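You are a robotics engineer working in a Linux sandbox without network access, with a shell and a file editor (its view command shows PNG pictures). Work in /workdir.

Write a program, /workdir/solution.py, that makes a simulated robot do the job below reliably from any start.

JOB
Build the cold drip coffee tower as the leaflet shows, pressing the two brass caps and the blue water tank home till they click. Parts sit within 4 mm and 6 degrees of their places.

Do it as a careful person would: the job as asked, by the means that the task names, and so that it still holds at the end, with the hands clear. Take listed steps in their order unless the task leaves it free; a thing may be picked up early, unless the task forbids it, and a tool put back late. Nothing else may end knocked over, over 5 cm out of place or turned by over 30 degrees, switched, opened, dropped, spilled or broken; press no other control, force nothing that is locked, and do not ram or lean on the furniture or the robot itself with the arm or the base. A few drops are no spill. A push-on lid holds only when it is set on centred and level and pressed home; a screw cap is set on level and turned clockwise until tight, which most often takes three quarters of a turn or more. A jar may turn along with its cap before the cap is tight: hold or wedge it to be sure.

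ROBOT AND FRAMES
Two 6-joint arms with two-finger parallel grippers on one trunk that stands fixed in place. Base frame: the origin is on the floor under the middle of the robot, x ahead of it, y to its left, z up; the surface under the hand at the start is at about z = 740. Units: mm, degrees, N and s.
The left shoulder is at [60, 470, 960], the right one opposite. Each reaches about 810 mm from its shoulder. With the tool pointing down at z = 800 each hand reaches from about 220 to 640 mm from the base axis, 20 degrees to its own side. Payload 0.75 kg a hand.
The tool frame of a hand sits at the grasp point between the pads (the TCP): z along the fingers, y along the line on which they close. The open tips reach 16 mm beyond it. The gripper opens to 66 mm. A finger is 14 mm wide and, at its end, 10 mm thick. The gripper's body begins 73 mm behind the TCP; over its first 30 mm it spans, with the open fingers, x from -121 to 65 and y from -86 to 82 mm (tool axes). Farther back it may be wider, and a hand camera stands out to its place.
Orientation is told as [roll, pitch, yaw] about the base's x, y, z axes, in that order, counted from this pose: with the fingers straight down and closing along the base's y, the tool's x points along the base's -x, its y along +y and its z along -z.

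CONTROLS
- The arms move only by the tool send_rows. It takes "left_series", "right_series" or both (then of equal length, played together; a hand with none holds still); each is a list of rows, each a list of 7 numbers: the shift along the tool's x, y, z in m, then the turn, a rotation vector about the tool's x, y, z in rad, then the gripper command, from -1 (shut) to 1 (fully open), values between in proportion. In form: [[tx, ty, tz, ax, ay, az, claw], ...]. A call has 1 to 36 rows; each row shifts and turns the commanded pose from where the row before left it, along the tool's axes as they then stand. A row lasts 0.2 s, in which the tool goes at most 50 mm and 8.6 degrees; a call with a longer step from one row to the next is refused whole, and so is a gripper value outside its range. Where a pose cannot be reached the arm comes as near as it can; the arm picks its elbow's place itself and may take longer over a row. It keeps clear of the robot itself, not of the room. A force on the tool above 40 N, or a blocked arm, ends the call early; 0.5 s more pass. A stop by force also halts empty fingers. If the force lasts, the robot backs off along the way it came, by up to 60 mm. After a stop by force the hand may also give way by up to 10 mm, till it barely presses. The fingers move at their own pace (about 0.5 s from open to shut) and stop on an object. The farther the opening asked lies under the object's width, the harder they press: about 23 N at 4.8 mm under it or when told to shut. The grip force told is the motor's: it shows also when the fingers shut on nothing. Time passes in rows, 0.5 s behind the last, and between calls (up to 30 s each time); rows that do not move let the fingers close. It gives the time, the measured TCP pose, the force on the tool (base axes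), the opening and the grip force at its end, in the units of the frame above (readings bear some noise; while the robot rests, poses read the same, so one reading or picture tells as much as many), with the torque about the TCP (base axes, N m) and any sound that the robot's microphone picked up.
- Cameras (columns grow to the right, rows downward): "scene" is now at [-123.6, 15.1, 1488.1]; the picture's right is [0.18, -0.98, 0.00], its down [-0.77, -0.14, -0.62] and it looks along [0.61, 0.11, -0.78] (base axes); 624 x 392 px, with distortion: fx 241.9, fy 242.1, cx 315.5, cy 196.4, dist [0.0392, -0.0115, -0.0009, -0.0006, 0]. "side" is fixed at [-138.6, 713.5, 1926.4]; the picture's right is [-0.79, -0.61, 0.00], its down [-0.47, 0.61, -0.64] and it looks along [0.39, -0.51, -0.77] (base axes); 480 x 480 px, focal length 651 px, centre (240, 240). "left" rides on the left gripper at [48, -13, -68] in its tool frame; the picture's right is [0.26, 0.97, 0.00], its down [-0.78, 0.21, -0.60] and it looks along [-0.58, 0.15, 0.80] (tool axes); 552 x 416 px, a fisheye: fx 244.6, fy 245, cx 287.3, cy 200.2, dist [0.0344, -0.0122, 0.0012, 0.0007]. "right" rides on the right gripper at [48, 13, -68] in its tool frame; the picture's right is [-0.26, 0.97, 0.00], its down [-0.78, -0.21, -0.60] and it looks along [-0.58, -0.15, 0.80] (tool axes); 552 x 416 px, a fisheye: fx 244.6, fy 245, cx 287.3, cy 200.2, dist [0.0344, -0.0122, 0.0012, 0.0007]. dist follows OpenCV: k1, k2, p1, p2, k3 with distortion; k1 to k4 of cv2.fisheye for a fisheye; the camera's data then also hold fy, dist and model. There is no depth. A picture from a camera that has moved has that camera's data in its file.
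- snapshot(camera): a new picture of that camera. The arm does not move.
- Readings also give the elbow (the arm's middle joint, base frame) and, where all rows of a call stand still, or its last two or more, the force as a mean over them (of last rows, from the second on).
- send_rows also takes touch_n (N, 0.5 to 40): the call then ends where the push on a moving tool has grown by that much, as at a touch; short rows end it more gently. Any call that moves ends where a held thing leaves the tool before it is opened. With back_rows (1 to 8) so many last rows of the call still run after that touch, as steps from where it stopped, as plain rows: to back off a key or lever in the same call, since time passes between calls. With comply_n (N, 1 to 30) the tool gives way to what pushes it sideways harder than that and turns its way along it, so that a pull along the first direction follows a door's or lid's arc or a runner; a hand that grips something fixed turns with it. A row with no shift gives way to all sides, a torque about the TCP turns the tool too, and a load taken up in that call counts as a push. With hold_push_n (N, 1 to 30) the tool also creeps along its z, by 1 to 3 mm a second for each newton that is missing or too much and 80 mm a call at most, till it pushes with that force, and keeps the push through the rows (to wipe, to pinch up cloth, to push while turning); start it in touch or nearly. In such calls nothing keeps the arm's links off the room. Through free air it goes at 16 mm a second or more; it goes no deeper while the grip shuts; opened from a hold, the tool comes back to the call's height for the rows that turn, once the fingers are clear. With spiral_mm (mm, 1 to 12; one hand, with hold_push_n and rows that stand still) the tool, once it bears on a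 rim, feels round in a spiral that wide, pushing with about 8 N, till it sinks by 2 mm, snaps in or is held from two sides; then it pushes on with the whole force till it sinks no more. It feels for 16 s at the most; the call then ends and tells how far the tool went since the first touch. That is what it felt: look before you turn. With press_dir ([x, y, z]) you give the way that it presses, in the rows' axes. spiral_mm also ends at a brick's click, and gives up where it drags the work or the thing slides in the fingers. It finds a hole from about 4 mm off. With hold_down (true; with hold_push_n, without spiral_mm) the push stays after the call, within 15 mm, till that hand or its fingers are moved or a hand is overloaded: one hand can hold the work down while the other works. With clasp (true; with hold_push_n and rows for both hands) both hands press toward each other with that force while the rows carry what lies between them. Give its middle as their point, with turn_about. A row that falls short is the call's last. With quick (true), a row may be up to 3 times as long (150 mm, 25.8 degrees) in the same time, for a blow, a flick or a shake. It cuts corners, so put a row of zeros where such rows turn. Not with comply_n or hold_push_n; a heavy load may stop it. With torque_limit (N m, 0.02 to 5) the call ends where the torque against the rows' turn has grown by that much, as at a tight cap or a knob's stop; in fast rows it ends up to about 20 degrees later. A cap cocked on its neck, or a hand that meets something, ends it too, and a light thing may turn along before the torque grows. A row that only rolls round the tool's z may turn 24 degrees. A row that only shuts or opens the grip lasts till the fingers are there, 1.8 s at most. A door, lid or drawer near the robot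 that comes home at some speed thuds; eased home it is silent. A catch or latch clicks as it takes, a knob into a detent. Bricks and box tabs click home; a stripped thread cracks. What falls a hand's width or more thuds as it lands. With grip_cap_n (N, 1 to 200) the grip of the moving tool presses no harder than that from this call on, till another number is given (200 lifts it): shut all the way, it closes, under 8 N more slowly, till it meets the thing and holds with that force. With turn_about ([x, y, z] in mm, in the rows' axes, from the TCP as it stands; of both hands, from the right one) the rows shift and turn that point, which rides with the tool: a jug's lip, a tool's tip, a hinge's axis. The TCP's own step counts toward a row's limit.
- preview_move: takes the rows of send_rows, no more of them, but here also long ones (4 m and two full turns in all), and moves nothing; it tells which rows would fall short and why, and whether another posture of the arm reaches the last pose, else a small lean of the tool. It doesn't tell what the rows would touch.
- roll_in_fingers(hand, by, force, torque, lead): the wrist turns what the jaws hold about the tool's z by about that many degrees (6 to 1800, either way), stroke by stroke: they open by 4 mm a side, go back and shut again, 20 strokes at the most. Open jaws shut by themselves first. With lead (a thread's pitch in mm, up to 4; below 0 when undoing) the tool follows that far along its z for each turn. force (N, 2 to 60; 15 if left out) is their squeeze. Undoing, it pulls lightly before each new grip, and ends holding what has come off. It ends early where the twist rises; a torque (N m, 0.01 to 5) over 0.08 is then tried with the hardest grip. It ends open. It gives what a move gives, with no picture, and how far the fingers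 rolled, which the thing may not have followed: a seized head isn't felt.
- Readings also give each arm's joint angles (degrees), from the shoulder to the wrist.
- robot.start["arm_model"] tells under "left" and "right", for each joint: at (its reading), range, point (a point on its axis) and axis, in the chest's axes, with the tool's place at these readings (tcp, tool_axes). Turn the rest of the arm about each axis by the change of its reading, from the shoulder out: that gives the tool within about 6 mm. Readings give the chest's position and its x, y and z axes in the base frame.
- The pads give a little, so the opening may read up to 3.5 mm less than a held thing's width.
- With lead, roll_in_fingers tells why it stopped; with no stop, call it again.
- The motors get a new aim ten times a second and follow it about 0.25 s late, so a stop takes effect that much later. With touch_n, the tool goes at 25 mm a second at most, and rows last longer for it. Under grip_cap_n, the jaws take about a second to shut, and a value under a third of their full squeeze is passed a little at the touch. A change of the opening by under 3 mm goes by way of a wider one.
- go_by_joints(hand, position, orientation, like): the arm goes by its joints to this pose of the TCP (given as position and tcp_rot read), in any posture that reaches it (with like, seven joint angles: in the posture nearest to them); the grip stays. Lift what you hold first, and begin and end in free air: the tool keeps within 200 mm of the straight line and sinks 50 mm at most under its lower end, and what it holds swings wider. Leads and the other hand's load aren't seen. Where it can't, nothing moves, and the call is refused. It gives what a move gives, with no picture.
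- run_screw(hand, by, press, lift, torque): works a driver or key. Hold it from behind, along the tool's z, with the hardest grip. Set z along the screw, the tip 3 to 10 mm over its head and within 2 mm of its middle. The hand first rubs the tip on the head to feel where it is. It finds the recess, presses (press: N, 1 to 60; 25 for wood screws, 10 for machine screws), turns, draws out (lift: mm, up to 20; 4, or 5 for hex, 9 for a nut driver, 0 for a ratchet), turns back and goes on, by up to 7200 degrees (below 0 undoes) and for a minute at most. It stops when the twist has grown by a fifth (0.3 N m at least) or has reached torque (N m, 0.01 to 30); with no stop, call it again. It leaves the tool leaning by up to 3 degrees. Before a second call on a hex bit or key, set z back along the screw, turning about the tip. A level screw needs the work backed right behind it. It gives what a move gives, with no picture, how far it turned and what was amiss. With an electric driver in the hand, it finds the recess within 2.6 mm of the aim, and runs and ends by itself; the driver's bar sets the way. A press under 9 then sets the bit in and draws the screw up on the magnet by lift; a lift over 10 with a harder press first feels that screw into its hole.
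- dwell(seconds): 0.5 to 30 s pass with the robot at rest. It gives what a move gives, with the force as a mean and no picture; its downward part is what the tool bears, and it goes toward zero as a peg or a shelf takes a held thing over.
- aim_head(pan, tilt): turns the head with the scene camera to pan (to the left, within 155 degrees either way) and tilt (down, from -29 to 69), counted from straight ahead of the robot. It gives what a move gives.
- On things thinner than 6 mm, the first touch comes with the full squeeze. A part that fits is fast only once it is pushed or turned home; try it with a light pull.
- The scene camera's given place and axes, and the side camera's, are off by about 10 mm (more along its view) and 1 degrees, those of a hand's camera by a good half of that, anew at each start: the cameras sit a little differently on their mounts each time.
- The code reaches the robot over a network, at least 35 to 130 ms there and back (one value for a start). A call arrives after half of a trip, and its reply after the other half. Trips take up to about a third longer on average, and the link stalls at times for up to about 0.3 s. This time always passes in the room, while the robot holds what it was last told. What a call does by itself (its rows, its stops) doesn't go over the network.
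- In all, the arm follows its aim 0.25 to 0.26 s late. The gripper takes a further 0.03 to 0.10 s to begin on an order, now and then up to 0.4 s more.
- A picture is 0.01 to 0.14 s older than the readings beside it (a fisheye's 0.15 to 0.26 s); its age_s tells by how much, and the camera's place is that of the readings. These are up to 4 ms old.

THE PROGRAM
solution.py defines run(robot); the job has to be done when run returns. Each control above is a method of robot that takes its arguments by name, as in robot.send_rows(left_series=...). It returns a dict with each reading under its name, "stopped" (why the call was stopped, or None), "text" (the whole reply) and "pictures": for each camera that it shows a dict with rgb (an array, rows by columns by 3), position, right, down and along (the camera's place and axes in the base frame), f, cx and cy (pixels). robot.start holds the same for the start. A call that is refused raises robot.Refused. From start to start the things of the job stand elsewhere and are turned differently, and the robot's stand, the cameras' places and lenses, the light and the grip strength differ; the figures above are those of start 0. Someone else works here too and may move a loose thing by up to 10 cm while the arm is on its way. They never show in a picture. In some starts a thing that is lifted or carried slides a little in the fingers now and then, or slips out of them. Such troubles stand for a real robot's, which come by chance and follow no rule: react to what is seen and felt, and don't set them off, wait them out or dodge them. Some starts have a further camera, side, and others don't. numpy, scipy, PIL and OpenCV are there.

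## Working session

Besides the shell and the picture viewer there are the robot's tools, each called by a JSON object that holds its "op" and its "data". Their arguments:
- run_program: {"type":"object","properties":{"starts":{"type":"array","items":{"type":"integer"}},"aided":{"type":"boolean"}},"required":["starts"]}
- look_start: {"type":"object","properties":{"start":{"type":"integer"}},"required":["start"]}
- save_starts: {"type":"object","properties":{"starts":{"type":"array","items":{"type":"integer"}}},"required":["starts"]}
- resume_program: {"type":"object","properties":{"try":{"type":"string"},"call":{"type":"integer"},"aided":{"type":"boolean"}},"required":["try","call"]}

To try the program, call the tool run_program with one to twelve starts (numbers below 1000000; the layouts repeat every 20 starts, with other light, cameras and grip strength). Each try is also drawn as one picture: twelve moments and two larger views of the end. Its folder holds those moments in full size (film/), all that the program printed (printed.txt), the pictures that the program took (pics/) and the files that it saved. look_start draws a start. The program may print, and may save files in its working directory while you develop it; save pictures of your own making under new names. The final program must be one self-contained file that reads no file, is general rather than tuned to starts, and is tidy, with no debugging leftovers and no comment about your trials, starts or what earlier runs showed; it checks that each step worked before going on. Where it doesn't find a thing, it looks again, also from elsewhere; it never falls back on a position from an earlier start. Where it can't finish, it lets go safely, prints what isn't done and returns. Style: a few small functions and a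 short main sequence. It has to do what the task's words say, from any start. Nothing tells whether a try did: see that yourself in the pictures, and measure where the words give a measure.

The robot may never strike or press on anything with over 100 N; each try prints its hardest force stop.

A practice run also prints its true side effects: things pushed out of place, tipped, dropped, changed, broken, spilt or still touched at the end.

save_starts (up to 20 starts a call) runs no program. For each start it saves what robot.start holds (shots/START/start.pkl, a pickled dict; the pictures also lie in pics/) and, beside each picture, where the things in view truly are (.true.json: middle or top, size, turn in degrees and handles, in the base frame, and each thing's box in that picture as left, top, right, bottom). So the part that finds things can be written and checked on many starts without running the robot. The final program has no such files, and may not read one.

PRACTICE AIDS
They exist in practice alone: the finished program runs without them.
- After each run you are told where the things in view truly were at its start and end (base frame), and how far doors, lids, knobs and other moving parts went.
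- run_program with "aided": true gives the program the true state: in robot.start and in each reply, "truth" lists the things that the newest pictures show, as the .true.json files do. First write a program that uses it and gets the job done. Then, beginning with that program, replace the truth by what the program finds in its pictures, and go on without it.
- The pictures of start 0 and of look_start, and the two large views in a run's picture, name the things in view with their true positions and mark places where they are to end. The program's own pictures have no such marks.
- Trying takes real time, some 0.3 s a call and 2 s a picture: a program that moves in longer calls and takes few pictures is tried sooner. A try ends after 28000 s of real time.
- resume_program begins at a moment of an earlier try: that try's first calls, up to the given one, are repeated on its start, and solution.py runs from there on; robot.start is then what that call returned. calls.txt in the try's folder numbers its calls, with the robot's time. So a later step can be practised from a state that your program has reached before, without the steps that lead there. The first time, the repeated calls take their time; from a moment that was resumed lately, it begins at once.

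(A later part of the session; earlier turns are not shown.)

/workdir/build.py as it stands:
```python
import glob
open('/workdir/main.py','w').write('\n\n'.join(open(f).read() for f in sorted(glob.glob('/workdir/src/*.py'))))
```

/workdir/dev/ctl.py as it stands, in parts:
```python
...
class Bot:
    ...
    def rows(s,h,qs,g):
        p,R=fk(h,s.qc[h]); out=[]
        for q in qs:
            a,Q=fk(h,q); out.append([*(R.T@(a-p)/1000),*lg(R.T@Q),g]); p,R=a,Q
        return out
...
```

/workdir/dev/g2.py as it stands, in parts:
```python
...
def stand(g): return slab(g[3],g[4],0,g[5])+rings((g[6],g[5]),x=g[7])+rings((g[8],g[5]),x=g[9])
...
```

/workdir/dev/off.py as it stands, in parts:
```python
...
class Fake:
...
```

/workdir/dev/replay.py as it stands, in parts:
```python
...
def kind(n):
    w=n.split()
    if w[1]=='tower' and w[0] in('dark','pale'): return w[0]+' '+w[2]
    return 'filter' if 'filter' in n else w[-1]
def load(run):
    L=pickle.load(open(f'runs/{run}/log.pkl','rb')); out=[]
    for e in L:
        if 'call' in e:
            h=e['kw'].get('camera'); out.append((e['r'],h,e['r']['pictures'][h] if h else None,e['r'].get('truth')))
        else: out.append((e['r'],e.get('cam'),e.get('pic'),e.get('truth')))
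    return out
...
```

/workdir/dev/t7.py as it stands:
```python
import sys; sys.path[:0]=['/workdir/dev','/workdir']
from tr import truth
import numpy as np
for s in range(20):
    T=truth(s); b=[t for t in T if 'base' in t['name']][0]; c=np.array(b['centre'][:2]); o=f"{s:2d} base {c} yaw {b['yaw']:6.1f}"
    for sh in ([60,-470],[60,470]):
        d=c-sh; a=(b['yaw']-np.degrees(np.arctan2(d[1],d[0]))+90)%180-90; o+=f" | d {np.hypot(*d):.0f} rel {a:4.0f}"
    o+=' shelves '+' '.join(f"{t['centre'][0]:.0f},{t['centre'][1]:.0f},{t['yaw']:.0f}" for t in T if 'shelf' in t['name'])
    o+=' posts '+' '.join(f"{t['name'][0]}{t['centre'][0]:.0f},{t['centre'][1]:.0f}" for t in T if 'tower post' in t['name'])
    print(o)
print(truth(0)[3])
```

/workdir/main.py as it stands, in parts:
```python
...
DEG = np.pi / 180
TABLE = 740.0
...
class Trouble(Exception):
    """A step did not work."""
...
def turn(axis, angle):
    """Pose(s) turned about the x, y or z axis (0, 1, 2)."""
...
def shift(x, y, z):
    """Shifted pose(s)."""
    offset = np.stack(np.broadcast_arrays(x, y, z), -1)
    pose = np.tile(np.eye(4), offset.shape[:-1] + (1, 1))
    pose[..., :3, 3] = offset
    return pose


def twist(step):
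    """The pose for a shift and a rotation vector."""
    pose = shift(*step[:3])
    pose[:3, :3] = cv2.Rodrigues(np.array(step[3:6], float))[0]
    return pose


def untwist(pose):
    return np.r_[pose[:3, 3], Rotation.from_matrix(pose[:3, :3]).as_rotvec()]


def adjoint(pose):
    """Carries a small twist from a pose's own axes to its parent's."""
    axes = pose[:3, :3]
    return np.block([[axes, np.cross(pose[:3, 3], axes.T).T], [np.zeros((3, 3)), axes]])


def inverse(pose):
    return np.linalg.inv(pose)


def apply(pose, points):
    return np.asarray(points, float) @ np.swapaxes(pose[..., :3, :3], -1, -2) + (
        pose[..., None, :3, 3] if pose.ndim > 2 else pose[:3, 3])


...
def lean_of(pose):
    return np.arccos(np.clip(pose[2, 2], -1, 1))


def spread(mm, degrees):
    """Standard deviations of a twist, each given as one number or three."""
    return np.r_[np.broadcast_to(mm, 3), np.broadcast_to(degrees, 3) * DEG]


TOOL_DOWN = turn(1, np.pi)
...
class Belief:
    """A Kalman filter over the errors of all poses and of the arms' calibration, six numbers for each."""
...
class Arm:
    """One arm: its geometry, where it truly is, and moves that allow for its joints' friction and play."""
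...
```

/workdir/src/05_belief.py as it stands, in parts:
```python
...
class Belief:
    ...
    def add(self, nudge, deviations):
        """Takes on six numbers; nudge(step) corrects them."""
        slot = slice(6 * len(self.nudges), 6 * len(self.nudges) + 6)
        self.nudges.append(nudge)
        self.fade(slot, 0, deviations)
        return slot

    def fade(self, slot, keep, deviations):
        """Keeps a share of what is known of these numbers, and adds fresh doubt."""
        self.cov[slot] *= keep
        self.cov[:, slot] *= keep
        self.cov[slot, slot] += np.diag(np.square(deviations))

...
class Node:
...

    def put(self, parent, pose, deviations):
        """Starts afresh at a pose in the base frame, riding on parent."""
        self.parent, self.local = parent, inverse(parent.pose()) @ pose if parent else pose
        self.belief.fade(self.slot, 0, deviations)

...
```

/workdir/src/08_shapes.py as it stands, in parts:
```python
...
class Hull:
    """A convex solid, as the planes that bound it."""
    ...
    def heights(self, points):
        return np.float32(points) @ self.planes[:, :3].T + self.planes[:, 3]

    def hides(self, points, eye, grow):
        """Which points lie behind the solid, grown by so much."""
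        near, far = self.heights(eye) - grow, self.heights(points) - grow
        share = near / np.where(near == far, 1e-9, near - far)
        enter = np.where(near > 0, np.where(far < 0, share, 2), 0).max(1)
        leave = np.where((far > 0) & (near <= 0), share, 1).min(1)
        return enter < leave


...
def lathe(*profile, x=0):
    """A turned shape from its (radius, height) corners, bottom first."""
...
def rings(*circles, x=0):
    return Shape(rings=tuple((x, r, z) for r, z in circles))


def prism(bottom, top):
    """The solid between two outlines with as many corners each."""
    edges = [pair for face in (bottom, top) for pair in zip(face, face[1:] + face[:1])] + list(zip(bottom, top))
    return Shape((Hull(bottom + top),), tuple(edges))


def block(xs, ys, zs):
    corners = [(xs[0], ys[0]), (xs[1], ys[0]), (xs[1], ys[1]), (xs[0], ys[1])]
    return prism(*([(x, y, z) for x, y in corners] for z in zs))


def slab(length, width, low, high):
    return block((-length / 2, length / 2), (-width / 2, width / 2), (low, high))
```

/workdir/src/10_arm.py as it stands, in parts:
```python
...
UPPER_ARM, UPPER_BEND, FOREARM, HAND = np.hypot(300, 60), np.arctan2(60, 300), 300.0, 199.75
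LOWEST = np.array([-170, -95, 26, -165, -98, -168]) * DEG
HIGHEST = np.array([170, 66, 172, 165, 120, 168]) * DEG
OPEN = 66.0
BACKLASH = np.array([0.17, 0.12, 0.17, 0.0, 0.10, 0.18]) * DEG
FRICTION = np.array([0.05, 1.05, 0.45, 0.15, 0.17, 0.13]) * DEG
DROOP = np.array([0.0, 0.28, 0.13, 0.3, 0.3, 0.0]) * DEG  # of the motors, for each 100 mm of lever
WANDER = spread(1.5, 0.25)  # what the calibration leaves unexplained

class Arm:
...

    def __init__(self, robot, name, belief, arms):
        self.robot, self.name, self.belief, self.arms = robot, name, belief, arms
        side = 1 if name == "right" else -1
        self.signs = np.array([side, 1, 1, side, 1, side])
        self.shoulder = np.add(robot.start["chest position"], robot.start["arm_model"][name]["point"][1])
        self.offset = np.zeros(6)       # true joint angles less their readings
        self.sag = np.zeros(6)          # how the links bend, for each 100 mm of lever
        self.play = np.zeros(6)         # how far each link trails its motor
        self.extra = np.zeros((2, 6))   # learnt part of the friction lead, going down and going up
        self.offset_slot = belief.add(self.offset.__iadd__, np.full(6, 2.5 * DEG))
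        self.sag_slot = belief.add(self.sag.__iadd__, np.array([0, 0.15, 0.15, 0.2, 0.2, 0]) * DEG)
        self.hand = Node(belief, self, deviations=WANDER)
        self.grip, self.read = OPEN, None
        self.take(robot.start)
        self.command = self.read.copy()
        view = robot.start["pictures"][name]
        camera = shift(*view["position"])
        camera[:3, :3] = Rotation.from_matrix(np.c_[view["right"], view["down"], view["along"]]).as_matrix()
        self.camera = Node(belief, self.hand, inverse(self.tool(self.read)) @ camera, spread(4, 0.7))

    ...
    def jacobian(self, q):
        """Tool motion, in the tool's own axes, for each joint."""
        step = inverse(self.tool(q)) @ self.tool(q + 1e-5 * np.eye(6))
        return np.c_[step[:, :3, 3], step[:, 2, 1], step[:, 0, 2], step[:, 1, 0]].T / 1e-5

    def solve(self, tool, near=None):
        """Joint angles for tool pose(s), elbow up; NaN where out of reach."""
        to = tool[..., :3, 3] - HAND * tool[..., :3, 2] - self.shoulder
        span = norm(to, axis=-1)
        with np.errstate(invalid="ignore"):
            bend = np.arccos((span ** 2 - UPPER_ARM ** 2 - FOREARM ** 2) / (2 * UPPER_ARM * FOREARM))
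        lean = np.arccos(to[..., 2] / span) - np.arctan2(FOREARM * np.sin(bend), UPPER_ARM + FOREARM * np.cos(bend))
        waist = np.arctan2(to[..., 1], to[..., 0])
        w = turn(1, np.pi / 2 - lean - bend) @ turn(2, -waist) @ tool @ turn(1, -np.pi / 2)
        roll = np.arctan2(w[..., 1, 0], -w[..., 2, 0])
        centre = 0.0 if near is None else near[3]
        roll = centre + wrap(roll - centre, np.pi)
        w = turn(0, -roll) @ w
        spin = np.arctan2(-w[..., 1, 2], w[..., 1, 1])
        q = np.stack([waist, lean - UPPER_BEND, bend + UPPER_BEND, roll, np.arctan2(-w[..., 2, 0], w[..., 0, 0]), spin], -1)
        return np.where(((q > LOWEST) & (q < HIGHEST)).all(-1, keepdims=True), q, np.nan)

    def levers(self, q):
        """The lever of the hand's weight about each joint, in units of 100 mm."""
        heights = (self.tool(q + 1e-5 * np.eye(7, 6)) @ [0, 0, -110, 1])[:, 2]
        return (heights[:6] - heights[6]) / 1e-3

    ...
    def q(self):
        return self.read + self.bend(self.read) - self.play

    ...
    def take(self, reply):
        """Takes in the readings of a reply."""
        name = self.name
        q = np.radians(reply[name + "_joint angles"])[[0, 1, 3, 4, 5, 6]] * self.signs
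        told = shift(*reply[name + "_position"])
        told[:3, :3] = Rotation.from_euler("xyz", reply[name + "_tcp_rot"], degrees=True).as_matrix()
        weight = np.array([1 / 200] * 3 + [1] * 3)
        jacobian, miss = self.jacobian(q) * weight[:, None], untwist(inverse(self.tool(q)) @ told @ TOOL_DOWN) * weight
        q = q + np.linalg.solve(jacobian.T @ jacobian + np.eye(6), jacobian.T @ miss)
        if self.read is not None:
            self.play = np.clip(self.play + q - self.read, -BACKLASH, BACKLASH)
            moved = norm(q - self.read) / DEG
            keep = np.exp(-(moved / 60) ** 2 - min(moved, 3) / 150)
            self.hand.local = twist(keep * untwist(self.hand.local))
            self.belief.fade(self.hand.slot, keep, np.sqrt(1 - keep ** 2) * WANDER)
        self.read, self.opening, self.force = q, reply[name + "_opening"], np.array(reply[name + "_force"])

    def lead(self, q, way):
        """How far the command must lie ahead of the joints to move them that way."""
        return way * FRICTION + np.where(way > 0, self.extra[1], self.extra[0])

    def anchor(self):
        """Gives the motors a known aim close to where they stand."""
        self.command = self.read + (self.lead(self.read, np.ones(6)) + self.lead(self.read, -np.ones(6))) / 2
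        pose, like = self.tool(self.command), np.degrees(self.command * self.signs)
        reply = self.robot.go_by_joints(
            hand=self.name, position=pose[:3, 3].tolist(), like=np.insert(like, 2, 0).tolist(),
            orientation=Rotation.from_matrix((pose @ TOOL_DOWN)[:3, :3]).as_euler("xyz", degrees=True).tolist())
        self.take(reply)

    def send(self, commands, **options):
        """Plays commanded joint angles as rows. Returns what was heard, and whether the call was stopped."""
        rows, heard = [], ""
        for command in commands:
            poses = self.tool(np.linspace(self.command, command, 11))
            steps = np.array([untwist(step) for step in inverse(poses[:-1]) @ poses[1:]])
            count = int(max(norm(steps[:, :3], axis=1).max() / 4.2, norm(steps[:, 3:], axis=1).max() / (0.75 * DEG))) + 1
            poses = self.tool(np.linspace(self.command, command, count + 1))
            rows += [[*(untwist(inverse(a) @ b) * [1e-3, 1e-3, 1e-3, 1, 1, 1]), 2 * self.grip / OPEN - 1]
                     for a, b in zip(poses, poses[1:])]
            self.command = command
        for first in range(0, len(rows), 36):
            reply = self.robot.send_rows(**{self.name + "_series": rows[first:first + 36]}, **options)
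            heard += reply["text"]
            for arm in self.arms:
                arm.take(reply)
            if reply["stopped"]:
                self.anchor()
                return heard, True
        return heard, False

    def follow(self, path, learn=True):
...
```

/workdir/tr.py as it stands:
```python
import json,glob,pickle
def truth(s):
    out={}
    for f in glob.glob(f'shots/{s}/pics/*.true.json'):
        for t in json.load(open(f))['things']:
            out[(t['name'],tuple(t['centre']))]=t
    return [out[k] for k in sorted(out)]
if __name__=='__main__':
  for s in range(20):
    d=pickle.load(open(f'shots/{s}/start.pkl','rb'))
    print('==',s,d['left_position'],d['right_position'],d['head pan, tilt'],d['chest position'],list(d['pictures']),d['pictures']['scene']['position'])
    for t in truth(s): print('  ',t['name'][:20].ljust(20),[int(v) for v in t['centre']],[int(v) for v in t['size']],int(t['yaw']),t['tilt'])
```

```bash
cd /workdir; python3 - <<'EOF'
import re
s=open('src/10_arm.py').read()
a=s.index('    def solve(self'); b=s.index('    def levers(self')
s=s[:a]+'''    def solve(self, hand):
        """True joint angles for hand pose(s), elbow up and wrist bent down; NaN where out of reach."""
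        tool = hand @ inverse(self.hand.local)
        to = tool[..., :3, 3] - HAND * tool[..., :3, 2] - self.shoulder
        span = norm(to, axis=-1)
        with np.errstate(invalid="ignore"):
            bend = np.arccos((span ** 2 - UPPER_ARM ** 2 - FOREARM ** 2) / (2 * UPPER_ARM * FOREARM))
        lean = np.arccos(to[..., 2] / span) - np.arctan2(FOREARM * np.sin(bend), UPPER_ARM + FOREARM * np.cos(bend))
        waist = np.arctan2(to[..., 1], to[..., 0])
        w = turn(1, np.pi / 2 - lean - bend) @ turn(2, -waist) @ tool @ turn(1, -np.pi / 2)
        roll, spin = np.arctan2(w[..., 1, 0], -w[..., 2, 0]), np.arctan2(w[..., 0, 1], w[..., 0, 2])
        pitch = np.arccos(np.clip(w[..., 0, 0], -1, 1))
        q = np.stack([waist, lean - UPPER_BEND, bend + UPPER_BEND, roll, pitch, spin], -1)
        return np.where(((q - self.offset > LOWEST) & (q - self.offset < HIGHEST)).all(-1, keepdims=True), q, np.nan)

'''+s[b:]
a=s.index('        if self.read is not None:')
s=s[:a]+'''        moved = norm(q - self.read) / DEG
        keep = np.exp(-(moved / 60) ** 2 - min(moved, 3) / 150)
        self.hand.local = twist(keep * untwist(self.hand.local))
        self.belief.fade(self.hand.slot, keep, np.diag(np.sqrt(1 - keep ** 2) * WANDER))
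        self.read, self.opening, self.force = q, reply[name + "_opening"], np.array(reply[name + "_force"])

    def reading(self, q, ways):
        """What the joints read when they have come to these true angles, moving those ways."""
        return q - self.bend(q - self.offset) + ways * BACKLASH

    def aim(self, q, ways):
        """The command that brings the joints to these true angles, moving those ways."""
        read = self.reading(q, ways)
        return read + DROOP * self.levers(read) + ways * FRICTION + (1 - ways) / 2 * self.trim[0] + (1 + ways) / 2 * self.trim[1]

    def anchor(self):
        """Gives the motors a known aim close to where they stand."""
        self.command = np.clip(self.read + DROOP * self.levers(self.read), LOWEST - 2 * DEG, HIGHEST + 2 * DEG)
        pose, like = self.tool(self.command), np.degrees(self.command * self.signs)
        self.take(self.robot.go_by_joints(
            hand=self.name, position=pose[:3, 3].tolist(), like=np.insert(like, 2, 0).tolist(),
            orientation=Rotation.from_matrix((pose @ TOOL_DOWN)[:3, :3]).as_euler("xyz", degrees=True).tolist()))

    def send(self, commands, **options):
        """Plays commanded joint angles as rows; tells whether all of them ran."""
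        rows, self.heard = [], ""
        for command in commands:
            poses = self.tool(np.linspace(self.command, command, 11))
            steps = np.array([untwist(step) for step in inverse(poses[:-1]) @ poses[1:]])
            count = int(max(norm(steps[:, :3], axis=1).max() / 4.2, norm(steps[:, 3:], axis=1).max() / (0.75 * DEG))) + 1
            poses = self.tool(np.linspace(self.command, command, count + 1))
            rows += [[*(untwist(inverse(a) @ b) * [1e-3, 1e-3, 1e-3, 1, 1, 1]), 2 * self.grip / OPEN - 1]
                     for a, b in zip(poses, poses[1:])]
            self.command = command
        for first in range(0, len(rows), 36):
            reply = self.robot.send_rows(**{self.name + "_series": rows[first:first + 36]}, **options)
            self.heard += reply["text"]
            self.take(reply)
            if reply["stopped"] or "out of reach" in reply["text"]:
                self.anchor()
                return False
        return True

    def follow(self, path):
        """Moves through true joint angles, one a row, leading each joint by its friction."""
        here, commands = self.q, []
        for q in path:
            moving = np.abs(q - here) > 0.04 * DEG
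            ways = np.where(moving, np.sign(q - here), self.ways)
            if (ways != self.ways)[1:3].any():
                commands.append(self.aim(here, 0.9 * ways + 0.1 * self.ways))
            here, self.ways = np.where(moving, q, here), ways
            commands.append(self.aim(here, ways))
        return self.send(commands)

    def line(self, goal, step):
        """Joint angles along the straight line from the hand to a pose."""
        start = self.hand.pose()
        whole = untwist(inverse(start) @ goal)
        count = int(max(norm(whole[:3]), 100 * norm(whole[3:])) / step) + 1
        path = self.solve(np.array([start @ twist(whole * (k + 1) / count) for k in range(count)]))
        if np.isnan(path).any():
            raise Trouble("the way is out of reach")
        return path

    def poise(self, pose, onward, path=()):
        """Comes to a pose with every joint already moving the way that it must go on."""
        q, further = self.solve(pose), self.solve(onward)
        if np.isnan(q + further).any():
            raise Trouble("the place is out of reach")
        ways = np.where(np.abs(further - q) > 0.15 * DEG, np.sign(further - q), self.ways)
        back = q - ways * RUN_UP
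        if self.follow([*path, back, back, (back + q) / 2, q]):
            miss = np.clip(self.reading(q, ways) - self.read, -DEG / 2, DEG / 2)
            self.trim[(ways > 0).astype(int), np.arange(6)] += 0.5 * miss

    def set_grip(self, opening, **options):
        self.grip = np.clip(opening, 0, OPEN)
        self.send([self.command], **options)

    def lean_on(self, force, rows=4):
        """Commands that raise the push at the hand, by a force in the base frame, without moving it aside."""
        torques = self.jacobian(self.q)[:3].T @ self.pose()[:3, :3].T @ force / 1000
        return list(np.linspace(self.command, self.command + torques / STIFFNESS, rows + 1)[1:])
'''
s=s.replace("LOWEST = np.array([-170, -95, 26, -165, -98, -168]) * DEG","LOWEST = np.array([-120, -90, 28, -160, 5, -162]) * DEG")
s=s.replace("HIGHEST = np.array([170, 66, 172, 165, 120, 168]) * DEG","HIGHEST = np.array([120, 64, 165, 160, 118, 162]) * DEG")
s=s.replace("WANDER = spread(1.5","RUN_UP = np.array([0.5, 0.6, 0.7, 1.0, 1.0, 1.0]) * DEG\nSTIFFNESS = np.array([60, 110, 150, 10, 37, 10])  # N m for a radian\nWANDER = spread(1.5")
s=s.replace("def __init__(self, robot, name, belief, arms):\n        self.robot, self.name, self.belief, self.arms = robot, name, belief, arms","def __init__(self, robot, name, belief):\n        self.robot, self.name, self.belief = robot, name, belief")
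s=s.replace("        self.play = np.zeros(6)         # how far each link trails its motor\n        self.extra = np.zeros((2, 6))   # learnt part of the friction lead, going down and going up\n","        self.ways = np.ones(6)          # which way each joint moved last\n        self.trim = np.zeros((2, 6))    # learnt part of the command's lead, going down and going up\n")
s=s.replace("self.grip, self.read = OPEN, None","self.grip, self.read, self.heard = OPEN, np.zeros(6), \"\"")
s=s.replace("return self.read + self.bend(self.read) - self.play","return self.read + self.bend(self.read) - self.ways * BACKLASH")
open('src/10_arm.py','w').write(s)
s=open('src/05_belief.py').read()
s=s.replace("self.fade(slot, 0, deviations)\n        return slot","self.fade(slot, 0, np.diag(deviations))\n        return slot")
s=s.replace('''    def fade(self, slot, keep, deviations):
        """Keeps a share of what is known of these numbers, and adds fresh doubt."""''','''    def fade(self, slot, keep, doubt):
        """Keeps a share of what is known of these numbers, and adds fresh doubt (a covariance's root)."""''')
s=s.replace("self.cov[slot, slot] += np.diag(np.square(deviations))","self.cov[slot, slot] += doubt @ doubt.T")
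a=s.index("    def put(self")
s=s[:a]+'''    def put(self, parent, pose):
        """Starts afresh at a pose in the base frame, riding on parent."""
        self.parent, self.local = parent, inverse(parent.pose()) @ pose if parent else pose
        self.belief.fade(self.slot, 0, np.zeros((6, 6)))

    def loosen(self, deviations, about=None):
        """Adds doubt, told in the axes of a pose (if none: in level axes at the thing's own place)."""
        pose = self.pose()
        about = shift(*pose[:3, 3]) if about is None else about
        self.belief.fade(self.slot, 1, adjoint(inverse(pose) @ about) * deviations)
'''
open('src/05_belief.py','w').write(s)
EOF
sed -n 1,40p src/10_arm.py; python3 - <<'EOF'
import pickle
L=pickle.load(open('/workdir/runs/013_start9/log.pkl','rb'))
print(L[5]['r']['text']); print(L[5]['r'].keys()); print(L[0]['r']['arm_model']['left']['range'])
EOF
```

```text
# ---------------------------------------------------------------- arms

UPPER_ARM, UPPER_BEND, FOREARM, HAND = np.hypot(300, 60), np.arctan2(60, 300), 300.0, 199.75
LOWEST = np.array([-120, -90, 28, -160, 5, -162]) * DEG
HIGHEST = np.array([120, 64, 165, 160, 118, 162]) * DEG
OPEN = 66.0
BACKLASH = np.array([0.17, 0.12, 0.17, 0.0, 0.10, 0.18]) * DEG
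FRICTION = np.array([0.05, 1.05, 0.45, 0.15, 0.17, 0.13]) * DEG
DROOP = np.array([0.0, 0.28, 0.13, 0.3, 0.3, 0.0]) * DEG  # of the motors, for each 100 mm of lever
RUN_UP = np.array([0.5, 0.6, 0.7, 1.0, 1.0, 1.0]) * DEG
STIFFNESS = np.array([60, 110, 150, 10, 37, 10])  # N m for a radian
WANDER = spread(1.5, 0.25)  # what the calibration leaves unexplained


class Arm:
    """One arm: its geometry, where it truly is, and moves that allow for its joints' friction and play."""

    def __init__(self, robot, name, belief):
        self.robot, self.name, self.belief = robot, name, belief
        side = 1 if name == "right" else -1
        self.signs = np.array([side, 1, 1, side, 1, side])
        self.shoulder = np.add(robot.start["chest position"], robot.start["arm_model"][name]["point"][1])
        self.offset = np.zeros(6)       # true joint angles less their readings
        self.sag = np.zeros(6)          # how the links bend, for each 100 mm of lever
        self.ways = np.ones(6)          # which way each joint moved last
        self.trim = np.zeros((2, 6))    # learnt part of the command's lead, going down and going up
        self.offset_slot = belief.add(self.offset.__iadd__, np.full(6, 2.5 * DEG))
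        self.sag_slot = belief.add(self.sag.__iadd__, np.array([0, 0.15, 0.15, 0.2, 0.2, 0]) * DEG)
        self.hand = Node(belief, self, deviations=WANDER)
        self.grip, self.read, self.heard = OPEN, np.zeros(6), ""
        self.take(robot.start)
        self.command = self.read.copy()
        view = robot.start["pictures"][name]
        camera = shift(*view["position"])
        camera[:3, :3] = Rotation.from_matrix(np.c_[view["right"], view["down"], view["along"]]).as_matrix()
        self.camera = Node(belief, self.hand, inverse(self.tool(self.read)) @ camera, spread(4, 0.7))

    def frames(self, q):
        """Poses of the shoulder, elbow, wrist and tool for joint angles (..., 6)."""
        q = np.moveaxis(np.asarray(q), -1, 0)
t: 6.9
left_position: [582.9, 257.4, 1068.1]
left_tcp_rot: [0.1, -44.0, -2.9]
left_force: [1.6, -0.5, 3.9]
left_moment: [0.17, 0.13, 0.09]
left_opening: 66.0
left_grip_force: 0.1
left_joint angles: [28.2, 15.4, 0.0, 78.7, -23.9, 47.4, 35.4]
left_elbow: [181.3, 405.4, 1233.0]
right_position: [428.9, -313.0, 1014.1]
right_tcp_rot: [-0.4, 0.8, 0.1]
right_force: [-1.4, -0.6, 1.2]
right_moment: [0.02, 0.0, 0.02]
right_opening: 66.2
right_grip_force: 0.1
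right_joint angles: [23.1, 9.1, 0.0, 87.3, 0.0, 84.6, 23.0]
right_elbow: [158.0, -429.0, 1245.7]
left joints allow a turn about the tool's z of: [210.0, -140.0]
chest position: [-0.1, 0.2, 960.0]
chest axes: [[1.0, 0.0, 0.0], [0.0, 1.0, 0.0], [0.0, 0.0, 1.0]]
head pan, tilt: [1.0, 46.2]
dict_keys(['stopped', 'text', 't', 'left_position', 'left_tcp_rot', 'left_force', 'left_moment', 'left_opening', 'left_grip_force', 'left_joint angles', 'left_elbow', 'right_position', 'right_tcp_rot', 'right_force', 'right_moment', 'right_opening', 'right_grip_force', 'right_joint angles', 'right_elbow', "left joints allow a turn about the tool's z of", 'chest position', 'chest axes', 'head pan, tilt', 'truth', 'pictures'])
[[-175.0, 175.0], [-104.0, 70.0], [0.0, 0.0], [2.0, 178.0], [-175.0, 175.0], [-105.0, 126.0], [-175.0, 175.0]]
```

```bash
cd /workdir; python3 dev/t7.py; ls v | head -80; ls runs/005_start41/pics | head -40; ls runs/010_start29/pics | wc -l
```

```text
 0 base [426. -60.] yaw  -90.0 | d 550 rel   42 | d 644 rel  -35 shelves 504,-348,-90 594,-349,-90 posts d630,231 d640,174 p650,117 p660,60
 1 base [369.  48.] yaw  -89.0 | d 603 rel   32 | d 523 rel  -35 shelves 472,-329,-85 562,-321,-85 posts d660,232 d684,285 p611,127 p635,179
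 2 base [536. -26.] yaw   87.0 | d 651 rel   44 | d 687 rel  -47 shelves 480,-346,-87 570,-341,-87 posts d663,260 d664,318 p662,144 p663,202
 3 base [431. -85.] yaw  108.0 | d 535 rel   62 | d 668 rel  -16 shelves 469,-317,-96 558,-326,-96 posts d551,320 d579,371 p496,218 p523,269
 4 base [ 452. -145.] yaw  -23.0 | d 509 rel  -63 | d 729 rel   34 shelves 498,-365,-97 588,-376,-97 posts d621,258 d622,316 p617,142 p619,200
 5 base [ 481. -160.] yaw  177.0 | d 523 rel  -39 | d 758 rel   53 shelves 496,-399,-79 585,-381,-79 posts d664,263 d692,314 p608,161 p636,212
 6 base [428. -21.] yaw  -85.0 | d 581 rel   44 | d 614 rel  -32 shelves 489,-366,-96 578,-375,-96 posts d483,314 d484,256 p485,198 p486,140
 7 base [ 457. -102.] yaw -162.0 | d 541 rel  -25 | d 696 rel   73 shelves 496,-371,-92 586,-374,-92 posts d452,176 d485,223 p386,80 p419,128
 8 base [ 420. -103.] yaw   82.0 | d 514 rel   36 | d 677 rel  -40 shelves 485,-367,-96 575,-376,-96 posts d616,314 d632,258 p648,202 p663,146
 9 base [473. -77.] yaw -179.0 | d 570 rel  -43 | d 685 rel   54 shelves 457,-480,-97 546,-490,-97 posts d384,205 d386,147 p387,89 p389,31
10 base [384. -84.] yaw   34.0 | d 504 rel  -16 | d 642 rel  -86 shelves 503,-358,-89 593,-357,-89 posts d570,268 d570,326 p570,152 p570,210
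11 base [431. -59.] yaw  176.0 | d 554 rel  -52 | d 646 rel   51 shelves 538,-414,-90 628,-415,-90 posts d650,230 d666,286 p618,119 p634,174
12 base [400.  14.] yaw -130.0 | d 591 rel   -5 | d 569 rel  -77 shelves 503,-321,-95 593,-329,-95 posts d527,308 d527,366 p526,192 p526,250
13 base [426. -82.] yaw  -10.0 | d 533 rel  -57 | d 662 rel   46 shelves 504,-398,-97 593,-409,-97 posts d549,211 d557,268 p534,96 p542,153
14 base [422. -30.] yaw  142.0 | d 570 rel  -89 | d 617 rel   16 shelves 482,-367,-84 572,-359,-84 posts d556,269 d556,327 p556,153 p556,211
15 base [ 476. -115.] yaw  -89.0 | d 547 rel   51 | d 718 rel  -34 shelves 489,-374,-91 579,-376,-91 posts d509,332 d525,277 p542,221 p558,166
16 base [366.  -6.] yaw  106.0 | d 556 rel   49 | d 566 rel  -17 shelves 493,-334,-69 578,-303,-69 posts d556,269 d556,327 p556,153 p556,211
17 base [ 500. -135.] yaw -180.0 | d 553 rel  -37 | d 748 rel   54 shelves 497,-353,-91 587,-354,-91 posts d657,242 d674,187 p691,131 p708,76
18 base [446. -71.] yaw   14.0 | d 555 rel  -32 | d 665 rel   68 shelves 490,-395,-87 580,-390,-87 posts d638,144 d642,202 p629,29 p634,86
19 base [ 444. -105.] yaw  -89.0 | d 530 rel   47 | d 691 rel  -33 shelves 476,-368,-90 566,-368,-90 posts d540,239 d541,181 p543,123 p545,65
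{'name': 'brass post cap', 'centre': [310.0, -64.0, 750.0], 'size': [22.0, 22.0, 20.0], 'yaw': -24.0, 'tilt': 0, 'foot_top_z': [740.0, 760.0], 'box': [134, 11, 163, 36]}
a.png
b.png
c.png
cal_007_start1.pkl
cal_007_start21.pkl
cal_007_start41.pkl
cams005.pkl
leaf.png
rep_007_start21.pkl
rep_010_start29.pkl
sc0.png
sc10.png
t8.pkl
000_left.json
000_left.png
000_right.json
000_right.png
000_scene.json
000_scene.png
000_side.json
000_side.png
004_right.json
004_right.png
007_right.json
007_right.png
010_right.json
010_right.png
012_right.json
012_right.png
016_right.json
016_right.png
021_right.json
021_right.png
024_right.json
024_right.png
026_right.json
026_right.png
029_right.json
029_right.png
033_left.json
033_left.png
035_left.json
035_left.png
037_left.json
037_left.png
042_left.json
042_left.png
044_left.json
044_left.png
046_left.json
046_left.png
051_left.json
051_left.png
46
```

```bash
cd /workdir; python3 - <<'EOF'
s=open('src/08_shapes.py').read()
s=s.replace('''    def hides(self''','''    def skin(self, step):
        """Points all over the surface, at most a step apart."""
        points = []
        for face in self.corners[ConvexHull(self.corners).simplices]:
            count = int(norm(face - np.roll(face, 1, 0), axis=1).max() / step * 2) + 1
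            points += [np.array([i, j, count - i - j]) @ face / count for i in range(count + 1) for j in range(count + 1 - i)]
        points = np.vstack([self.corners, points])
        return points[np.unique(np.round(points / step), axis=0, return_index=True)[1]]

    def hides(self''')
open('src/08_shapes.py','w').write(s)
s=open('src/15_kinds.py').read()
a=s.index('PIN = ')
s=s[:a]+'''def hand_skin():
    """Points on the hand, and by how much of the opening each moves along y."""
    finger = [[(x, y, z) for x in xs for y in ys] for xs, ys, z in (
        ((-6, 8), (0, 8), 16), ((-14, 14), (2, 16), -16), ((-20, 24), (4, 23), -33), ((-33, 24), (6, 30), -72))]
    finger = np.vstack([Hull(low + high).skin(step) for low, high, step in zip(finger, finger[1:], (6, 9, 11))])
    body = (block((-25, 25), (-86, 86), (-107, -73)) + block((25, 66), (-35, 35), (-102, -66))
            + block((-125, -25), (-30, 30), (-140, -95)) + lathe((38, -235), (38, -107)))
    body = np.vstack([hull.skin(14) for hull in body.hulls])
    return np.vstack([finger, finger * [1, -1, 1], body]), np.repeat([0.5, -0.5, 0], [len(finger), len(finger), len(body)])


HAND_SKIN, HAND_SPREAD = hand_skin()


@dataclass
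class Kind:
    """A kind of thing, and how it is handled."""
    name: str
    shape: Shape
    width: float = 0        # between the fingers
    pinch: float = 0        # height of the grip
    depth: float = 8        # how far the fingertips pass that height
    entry: float = 0        # how deep it goes into its place
    tilts: tuple = (0, 70)  # of the hand from the thing's axis, in degrees
    round: bool = True
    clear: bool = False


def shelf(hole):
    return slab(180, 56, 0, 9) + rings((6, 9), x=72) + rings((6, 9), x=-72) + rings((hole, 9))


PIN = ((5, 20), (5, 36), (3.5, 38))
BASE = Kind("base", slab(200, 110, 0, 5) + slab(196, 106, 5, 20) + lathe(*PIN, x=72) + lathe(*PIN, x=-72)
            + rings((34, 25), (30, 25)), round=False)
BEAKER = Kind("beaker", lathe((28, 0), (28, 70)), 56, 52, 10, 6, clear=True)
DARK_POST = Kind("dark post", lathe((10.5, 0), (10.5, 92), (5, 92), (5, 117), (3.5, 119)), 21, 70, 12, 18, (0, 85))
PALE_POST = Kind("pale post", lathe((10.5, 0), (10.5, 80), (5, 80), (5, 89), (4, 89), (4, 100)), 21, 60, 12, 18, (0, 85))
DARK_SHELF = Kind("dark shelf", shelf(18), 56, 4.5, 9, 27, round=False)
PALE_SHELF = Kind("pale shelf", shelf(10), 56, 4.5, 9, 20, round=False)
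FUNNEL = Kind("funnel", lathe((17, 0), (17, 15), (26, 15), (26, 60)), 52, 45, 10, 15, clear=True)
FILTER = Kind("filter", lathe((21.5, 0), (21.5, 3), (3, 3), (3, 14), (6, 14), (6, 28)), 12, 24, 4, 40, (0, 25))
DISH = Kind("dish", lathe((22, 0), (22, 7), (27.5, 7), (27.5, 17)), 55, 13, 6, 7)
CAP = Kind("cap", lathe((11, 0), (11, 14), (6, 20)), 22, 11, 5, 11)
NOZZLE = Kind("nozzle", lathe((2.5, 0), (2.5, 8), (9, 8), (9, 18), (18, 18), (18, 34)) + rings((11, 34)), 36, 28, 6, 18)
TANK = Kind("tank", lathe((9, 0), (9, 16), (29, 16), (29, 72)), 58, 50, 10, 16, clear=True)
LID = Kind("lid", lathe((25, 0), (25, 6), (29, 6), (29, 12), (9, 12), (9, 26)), 18, 22, 5, 6)
LEAFLET = Kind("leaflet", prism([(x, y, 0) for x, y in ((-214, 0), (214, 0), (214, 190), (-214, 190))],
                                [(x, y, 260) for x, y in ((-214, 143), (214, 143), (214, 150), (-214, 150))]), round=False)

# The leaflet's steps: what goes where, as (kind, along the base, height over the table).
STEPS = [(BEAKER, 0, 20), (DARK_POST, 72, 20), (DARK_POST, -72, 20), (DARK_SHELF, 0, 112), (FUNNEL, 0, 106),
         (FILTER, 0, 123), (DISH, 0, 159), (PALE_POST, 72, 121), (PALE_POST, -72, 121), (PALE_SHELF, 0, 201),
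         (CAP, 72, 210), (CAP, -72, 210), (NOZZLE, 0, 192), (TANK, 0, 210), (LID, 0, 276)]
'''
open('src/15_kinds.py','w').write(s)
EOF
cat > src/30_plan.py <<'EOF'
# ---------------------------------------------------------------- planning

def gaps(points, obstacles):
    """How far each set of points (sets, points, 3) stays from the table, the robot's platform and the obstacles."""
    gap = np.minimum(points[..., 2] - TABLE, np.maximum(points[..., 0] - 172, points[..., 2] - 840))
    gap = np.minimum(gap, np.maximum(np.hypot(points[..., 0] - 60, np.abs(points[..., 1]) - 470) - 90, points[..., 2] - 1020))
    gap = np.minimum(gap, 890 - points[..., 0]).min(1)
    low, high = points.min(1) - 40, points.max(1) + 40
    for shape, pose in obstacles:
        corners = apply(pose, np.vstack([hull.corners for hull in shape.hulls]))
        near = np.flatnonzero(((low < corners.max(0)) & (high > corners.min(0))).all(1) & (gap > -5))
        sets, which = np.nonzero(((points[near] > corners.min(0) - 40) & (points[near] < corners.max(0) + 40)).all(-1))
        own = apply(inverse(pose), points[near[sets], which])
        for hull in shape.hulls:
            np.minimum.at(gap, near[sets], hull.heights(own).max(1))
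    return np.minimum(gap, 40)


def hand_points(opening):
    return HAND_SKIN + np.outer(HAND_SPREAD * opening, [0, 1, 0])


def room_for(kind):
    """The opening that passes round a thing."""
    return min(kind.width + (8 if kind is FILTER else 22), OPEN)


def strain(q):
    """How awkward joint angles are: outstretched, near the wrist's singular point, or twisted."""
    q = q / DEG
    cost = (np.maximum(50 - q[..., 2], 0) / 15) ** 2 + (np.maximum(25 - q[..., 4], 0) / 8) ** 2
    return np.nan_to_num(cost + (q[..., 3] / 90) ** 2 + (q[..., 5] / 150) ** 2, nan=np.inf)


def grips(kind):
    """The ways to hold a kind, as hand poses in its own axes, and a cost for each."""
    tilts = np.arange(-kind.tilts[1], kind.tilts[1] + 1, 5 if kind.round else 10)
    leans = [0] if kind.round else [-24, -16, -8, 0, 8, 16, 24]
    tilts, leans = np.array(list(product(tilts, leans))).T
    depths = kind.depth + kind.width / 2 * np.abs(np.sin(leans * DEG))
    poses = shift(0, 0, kind.pinch) @ turn(0, leans * DEG) @ turn(1, -tilts * DEG) @ TOOL_DOWN @ shift(-2, 0, depths - 16)
    return poses, ((tilts - 15) / 40) ** 2 + (leans / 10) ** 2


def spins(kind):
    return turn(2, np.arange(0, 360, 15 if kind.round else 180) * DEG)


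def backed_off(kind, hand):
    """The hand drawn back along its fingers, till they are clear of the thing that they were round."""
    top = max(hull.corners[:, 2].max() for hull in kind.shape.hulls)
    return hand @ shift(0, 0, -min(top - kind.pinch, 20) - kind.depth - 0.3 * kind.width - 14)


def lifted(kind, hand):
    return shift(0, 0, kind.entry + 16) @ hand


def visit_costs(arm, kind, hands, obstacles):
    """What it costs to take or leave a thing with the hand at each pose: infinite where it can't be done."""
    stations = np.stack([hands, backed_off(kind, hands), lifted(kind, hands)], -3)
    q = arm.solve(stations)
    costs = strain(q).mean(-1) + (np.ptp(q[..., 3], axis=-1) / (20 * DEG)) ** 2
    costs = np.where(np.isnan(costs), np.inf, costs)
    able = np.isfinite(costs)
    if able.any():
        points = np.float32(apply(stations[able].reshape(-1, 4, 4), hand_points(room_for(kind))))
        tips = HAND_SKIN[:, 2] > -10
        gap = np.minimum(gaps(points[:, tips], obstacles) + 5, gaps(points[:, ~tips], obstacles)).reshape(-1, 3).min(1)
        costs[able] += np.where(gap > 5, (np.maximum(20 - gap, 0) / 8) ** 2, np.inf)
    return costs


@dataclass
class Carry:
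    """A way to take a thing somewhere: the arm, its hand's pose in the thing's axes, and the thing's goal."""
    cost: float
    arm: Arm = None
    grip: np.ndarray = None
    goal: np.ndarray = None


def carry_costs(arm, kind, pose, obstacles):
    """The least cost of each grip at a pose of the thing, and the turn about its axis that gives it."""
    hands = pose @ spins(kind) @ grips(kind)[0][:, None]
    costs = visit_costs(arm, kind, hands, obstacles)
    if lean_of(pose) > 20 * DEG:
        costs += (hands[..., 2, 1] / 0.1) ** 2
    return costs.min(1), spins(kind)[costs.argmin(1)]


def plan_carry(arms, kind, start, goal, obstacles):
    """The cheapest way for one of the arms to carry a thing from start to goal."""
    best, (poses, costs) = Carry(np.inf), grips(kind)
    for arm in arms:
        taking, spin = carry_costs(arm, kind, start, obstacles)
        if np.isfinite(taking).any():
            total = costs + taking + carry_costs(arm, kind, goal, obstacles)[0]
            if total.min() < best.cost:
                best = Carry(total.min(), arm, (spin @ poses)[total.argmin()], goal)
    return best
EOF
python3 build.py; cat > dev/p1.py <<'EOF'
from off import *
from tr import truth
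import time
KINDS={k.name:k for k in [BASE]+[s[0] for s in STEPS]}
def kname(n):
    w=n.split()
    if w[1]=='tower' and w[0] in('dark','pale'): return w[0]+' '+w[2]
    return 'filter' if 'filter' in n else w[-1]
def layout(s):
    out=[]
    for t in truth(s):
        k=KINDS[kname(t['name'])]; h=max(h.corners[:,2].max() for h in k.shape.hulls)
        P=shift(*t['centre'])@turn(2,t['yaw']*DEG)@turn(1,t['tilt']*DEG)@shift(0,0,-h/2)
        out.append([k,P])
    return out
if __name__=='__main__':
  print(len(HAND_SKIN))
  for s in map(int,sys.argv[1:]):
    b=Belief(); st=pickle.load(open(f'shots/{s}/start.pkl','rb')); arms=[Arm(Fake(st),h,b) for h in('left','right')]
    L=layout(s); base=[P for k,P in L if k is BASE][0]; done=[]; line=''; t0=time.time()
    for k,x,z in STEPS:
        c=[e for e in L if e[0] is k and not any(e is d for d in done)]
        if not c: line+=f' {k.name}:unseen'; continue
        e=c[0]; obs=[(o[0].shape,o[1]) for o in L if o is not e and not (k is FILTER and o[0] is FUNNEL)]; goal=base@shift(x,0,z)
        r=plan_carry(arms,k,e[1],goal,obs)
        if r.arm: line+=f' {k.name[0]}{k.name[-4:]}:{r.arm.name[0]}{r.cost:.0f}/{np.degrees(np.arccos(-r.grip[2,2])):.0f}'
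        else: line+=f' {k.name[0]}{k.name[-4:]}:--'
        e[1]=goal; done.append(e)
    print(s,line,round(time.time()-t0))
EOF
python3 dev/p1.py 0 1 2 3 4 5 6 7 8 9 & python3 dev/p1.py 10 11 12 13 14 15 16 17 18 19; wait
```

```text
1094
10  baker:l1/20 dpost:l2/20 dpost:l1/25 dhelf:r1/0 fnnel:r0/30 flter:l0/25 ddish:l3/25 ppost:l1/30 ppost:l1/30 phelf:r1/0 ccap:r4/10 ccap:l6/45 nzzle:r2/0 ttank:r0/5 llid:l1/35 19
11  baker:r1/30 dpost:l3/30 dpost:l2/35 dhelf:r1/0 fnnel:l1/25 flter:l1/25 ddish:-- ppost:l1/35 ppost:l2/40 phelf:r1/10 ccap:r3/0 ccap:r4/20 nzzle:r2/10 ttank:r0/15 llid:l2/40 17
12  baker:-- dpost:l1/10 dpost:l0/15 dhelf:r1/10 fnnel:l3/30 flter:l0/5 ddish:l2/10 ppost:l0/15 ppost:l0/10 phelf:r1/20 ccap:r3/0 ccap:r6/30 nzzle:r3/20 ttank:r1/20 llid:l1/35 20
13  baker:r0/15 dpost:l6/40 dpost:l0/15 dhelf:r1/0 fnnel:l1/30 flter:-- ddish:l3/30 ppost:l3/45 ppost:l0/20 phelf:r1/0 ccap:r4/15 ccap:r4/0 nzzle:r2/5 ttank:r0/10 llid:l2/45 22
14  baker:l0/15 dpost:l0/0 dpost:l1/30 dhelf:r2/0 fnnel:l0/15 flter:l0/20 ddish:l3/20 ppost:l0/10 ppost:l1/35 phelf:-- ccap:r3/10 ccap:r4/10 nzzle:r2/15 ttank:r1/15 llid:l1/30 20
15  baker:r0/25 dpost:-- dpost:l0/25 dhelf:r1/0 fnnel:l5/45 flter:r0/15 ddish:l4/45 ppost:-- ppost:l0/30 phelf:r1/10 ccap:r3/0 ccap:r4/15 nzzle:r2/10 ttank:r0/10 llid:l4/55 19
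16  baker:l0/15 dpost:l0/0 dpost:l0/20 dhelf:r1/0 fnnel:l0/30 flter:-- ddish:-- ppost:l0/10 ppost:l0/25 phelf:r1/10 ccap:r4/20 ccap:r4/25 nzzle:r2/10 ttank:r1/15 llid:l1/20 21
17  baker:r0/15 dpost:l1/40 dpost:-- dhelf:r1/0 fnnel:l3/55 flter:-- ddish:-- ppost:l1/45 ppost:-- phelf:r1/10 ccap:r4/5 ccap:-- nzzle:r2/10 ttank:r1/10 llid:-- 11
18  baker:l1/25 dpost:l5/40 dpost:l0/25 dhelf:r1/0 fnnel:r0/20 flter:-- ddish:l3/30 ppost:-- ppost:l0/35 phelf:r1/10 ccap:r15/20 ccap:r3/0 nzzle:r2/10 ttank:r0/15 llid:l2/45 14
19  baker:r0/15 dpost:-- dpost:l0/20 dhelf:r1/0 fnnel:-- flter:-- ddish:l4/35 ppost:-- ppost:l0/25 phelf:r1/0 ccap:r5/35 ccap:r3/15 nzzle:r2/0 ttank:r0/15 llid:l2/50 18
1094
0  baker:r0/10 dpost:l2/35 dpost:l0/25 dhelf:r1/0 fnnel:l1/25 flter:l1/25 ddish:-- ppost:l2/40 ppost:l1/45 phelf:r1/10 ccap:r3/0 ccap:r4/20 nzzle:r4/30 ttank:r12/65 llid:l2/35 17
1  baker:r0/15 dpost:l3/30 dpost:l0/25 dhelf:r2/20 fnnel:l1/35 flter:l0/10 ddish:r3/15 ppost:l1/30 ppost:l0/25 phelf:r2/20 ccap:r3/5 ccap:l3/10 nzzle:r3/20 ttank:r1/25 llid:l0/10 22
2  baker:l1/35 dpost:l3/30 dpost:-- dhelf:r3/30 fnnel:l1/35 flter:r0/25 ddish:r3/25 ppost:l3/40 ppost:l5/50 phelf:r4/40 ccap:r6/45 ccap:r4/20 nzzle:r4/30 ttank:r1/35 llid:l3/50 15
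3  baker:l0/30 dpost:l0/10 dpost:-- dhelf:r1/0 fnnel:l1/30 flter:-- ddish:l4/30 ppost:l0/15 ppost:l8/55 phelf:r1/10 ccap:-- ccap:r5/30 nzzle:r2/5 ttank:r0/10 llid:r1/35 20
4  baker:l3/50 dpost:-- dpost:l0/30 dhelf:r1/0 fnnel:l2/50 flter:-- ddish:-- ppost:-- ppost:l0/35 phelf:r1/0 ccap:r3/5 ccap:r3/0 nzzle:r2/0 ttank:r5/70 llid:l7/60 16
5  baker:-- dpost:l4/40 dpost:-- dhelf:r1/0 fnnel:r0/15 flter:-- ddish:r4/40 ppost:l2/50 ppost:-- phelf:r1/0 ccap:r4/10 ccap:r3/15 nzzle:r2/0 ttank:r0/10 llid:-- 17
6  baker:l0/30 dpost:l1/30 dpost:l0/15 dhelf:r1/10 fnnel:l0/20 flter:l1/20 ddish:l3/20 ppost:l1/35 ppost:l0/15 phelf:r2/20 ccap:r3/10 ccap:r5/25 nzzle:r2/15 ttank:r1/50 llid:l2/30 24
7  baker:l1/35 dpost:l3/30 dpost:l4/50 dhelf:r1/0 fnnel:r0/10 flter:-- ddish:l5/45 ppost:r0/20 ppost:r1/35 phelf:r1/10 ccap:r4/20 ccap:l6/50 nzzle:r2/5 ttank:r0/10 llid:l3/50 19
8  baker:r1/30 dpost:l0/20 dpost:l8/50 dhelf:r1/0 fnnel:l1/35 flter:r0/20 ddish:l4/35 ppost:l0/25 ppost:l5/50 phelf:r1/0 ccap:r4/10 ccap:r7/45 nzzle:r3/5 ttank:r0/10 llid:l2/45 17
9  baker:l3/30 dpost:l0/20 dpost:r4/35 dhelf:r1/10 fnnel:r0/15 flter:-- ddish:l3/35 ppost:l0/25 ppost:r0/25 phelf:r2/20 ccap:r3/0 ccap:r5/25 nzzle:r2/10 ttank:r0/20 llid:r2/20 25
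```

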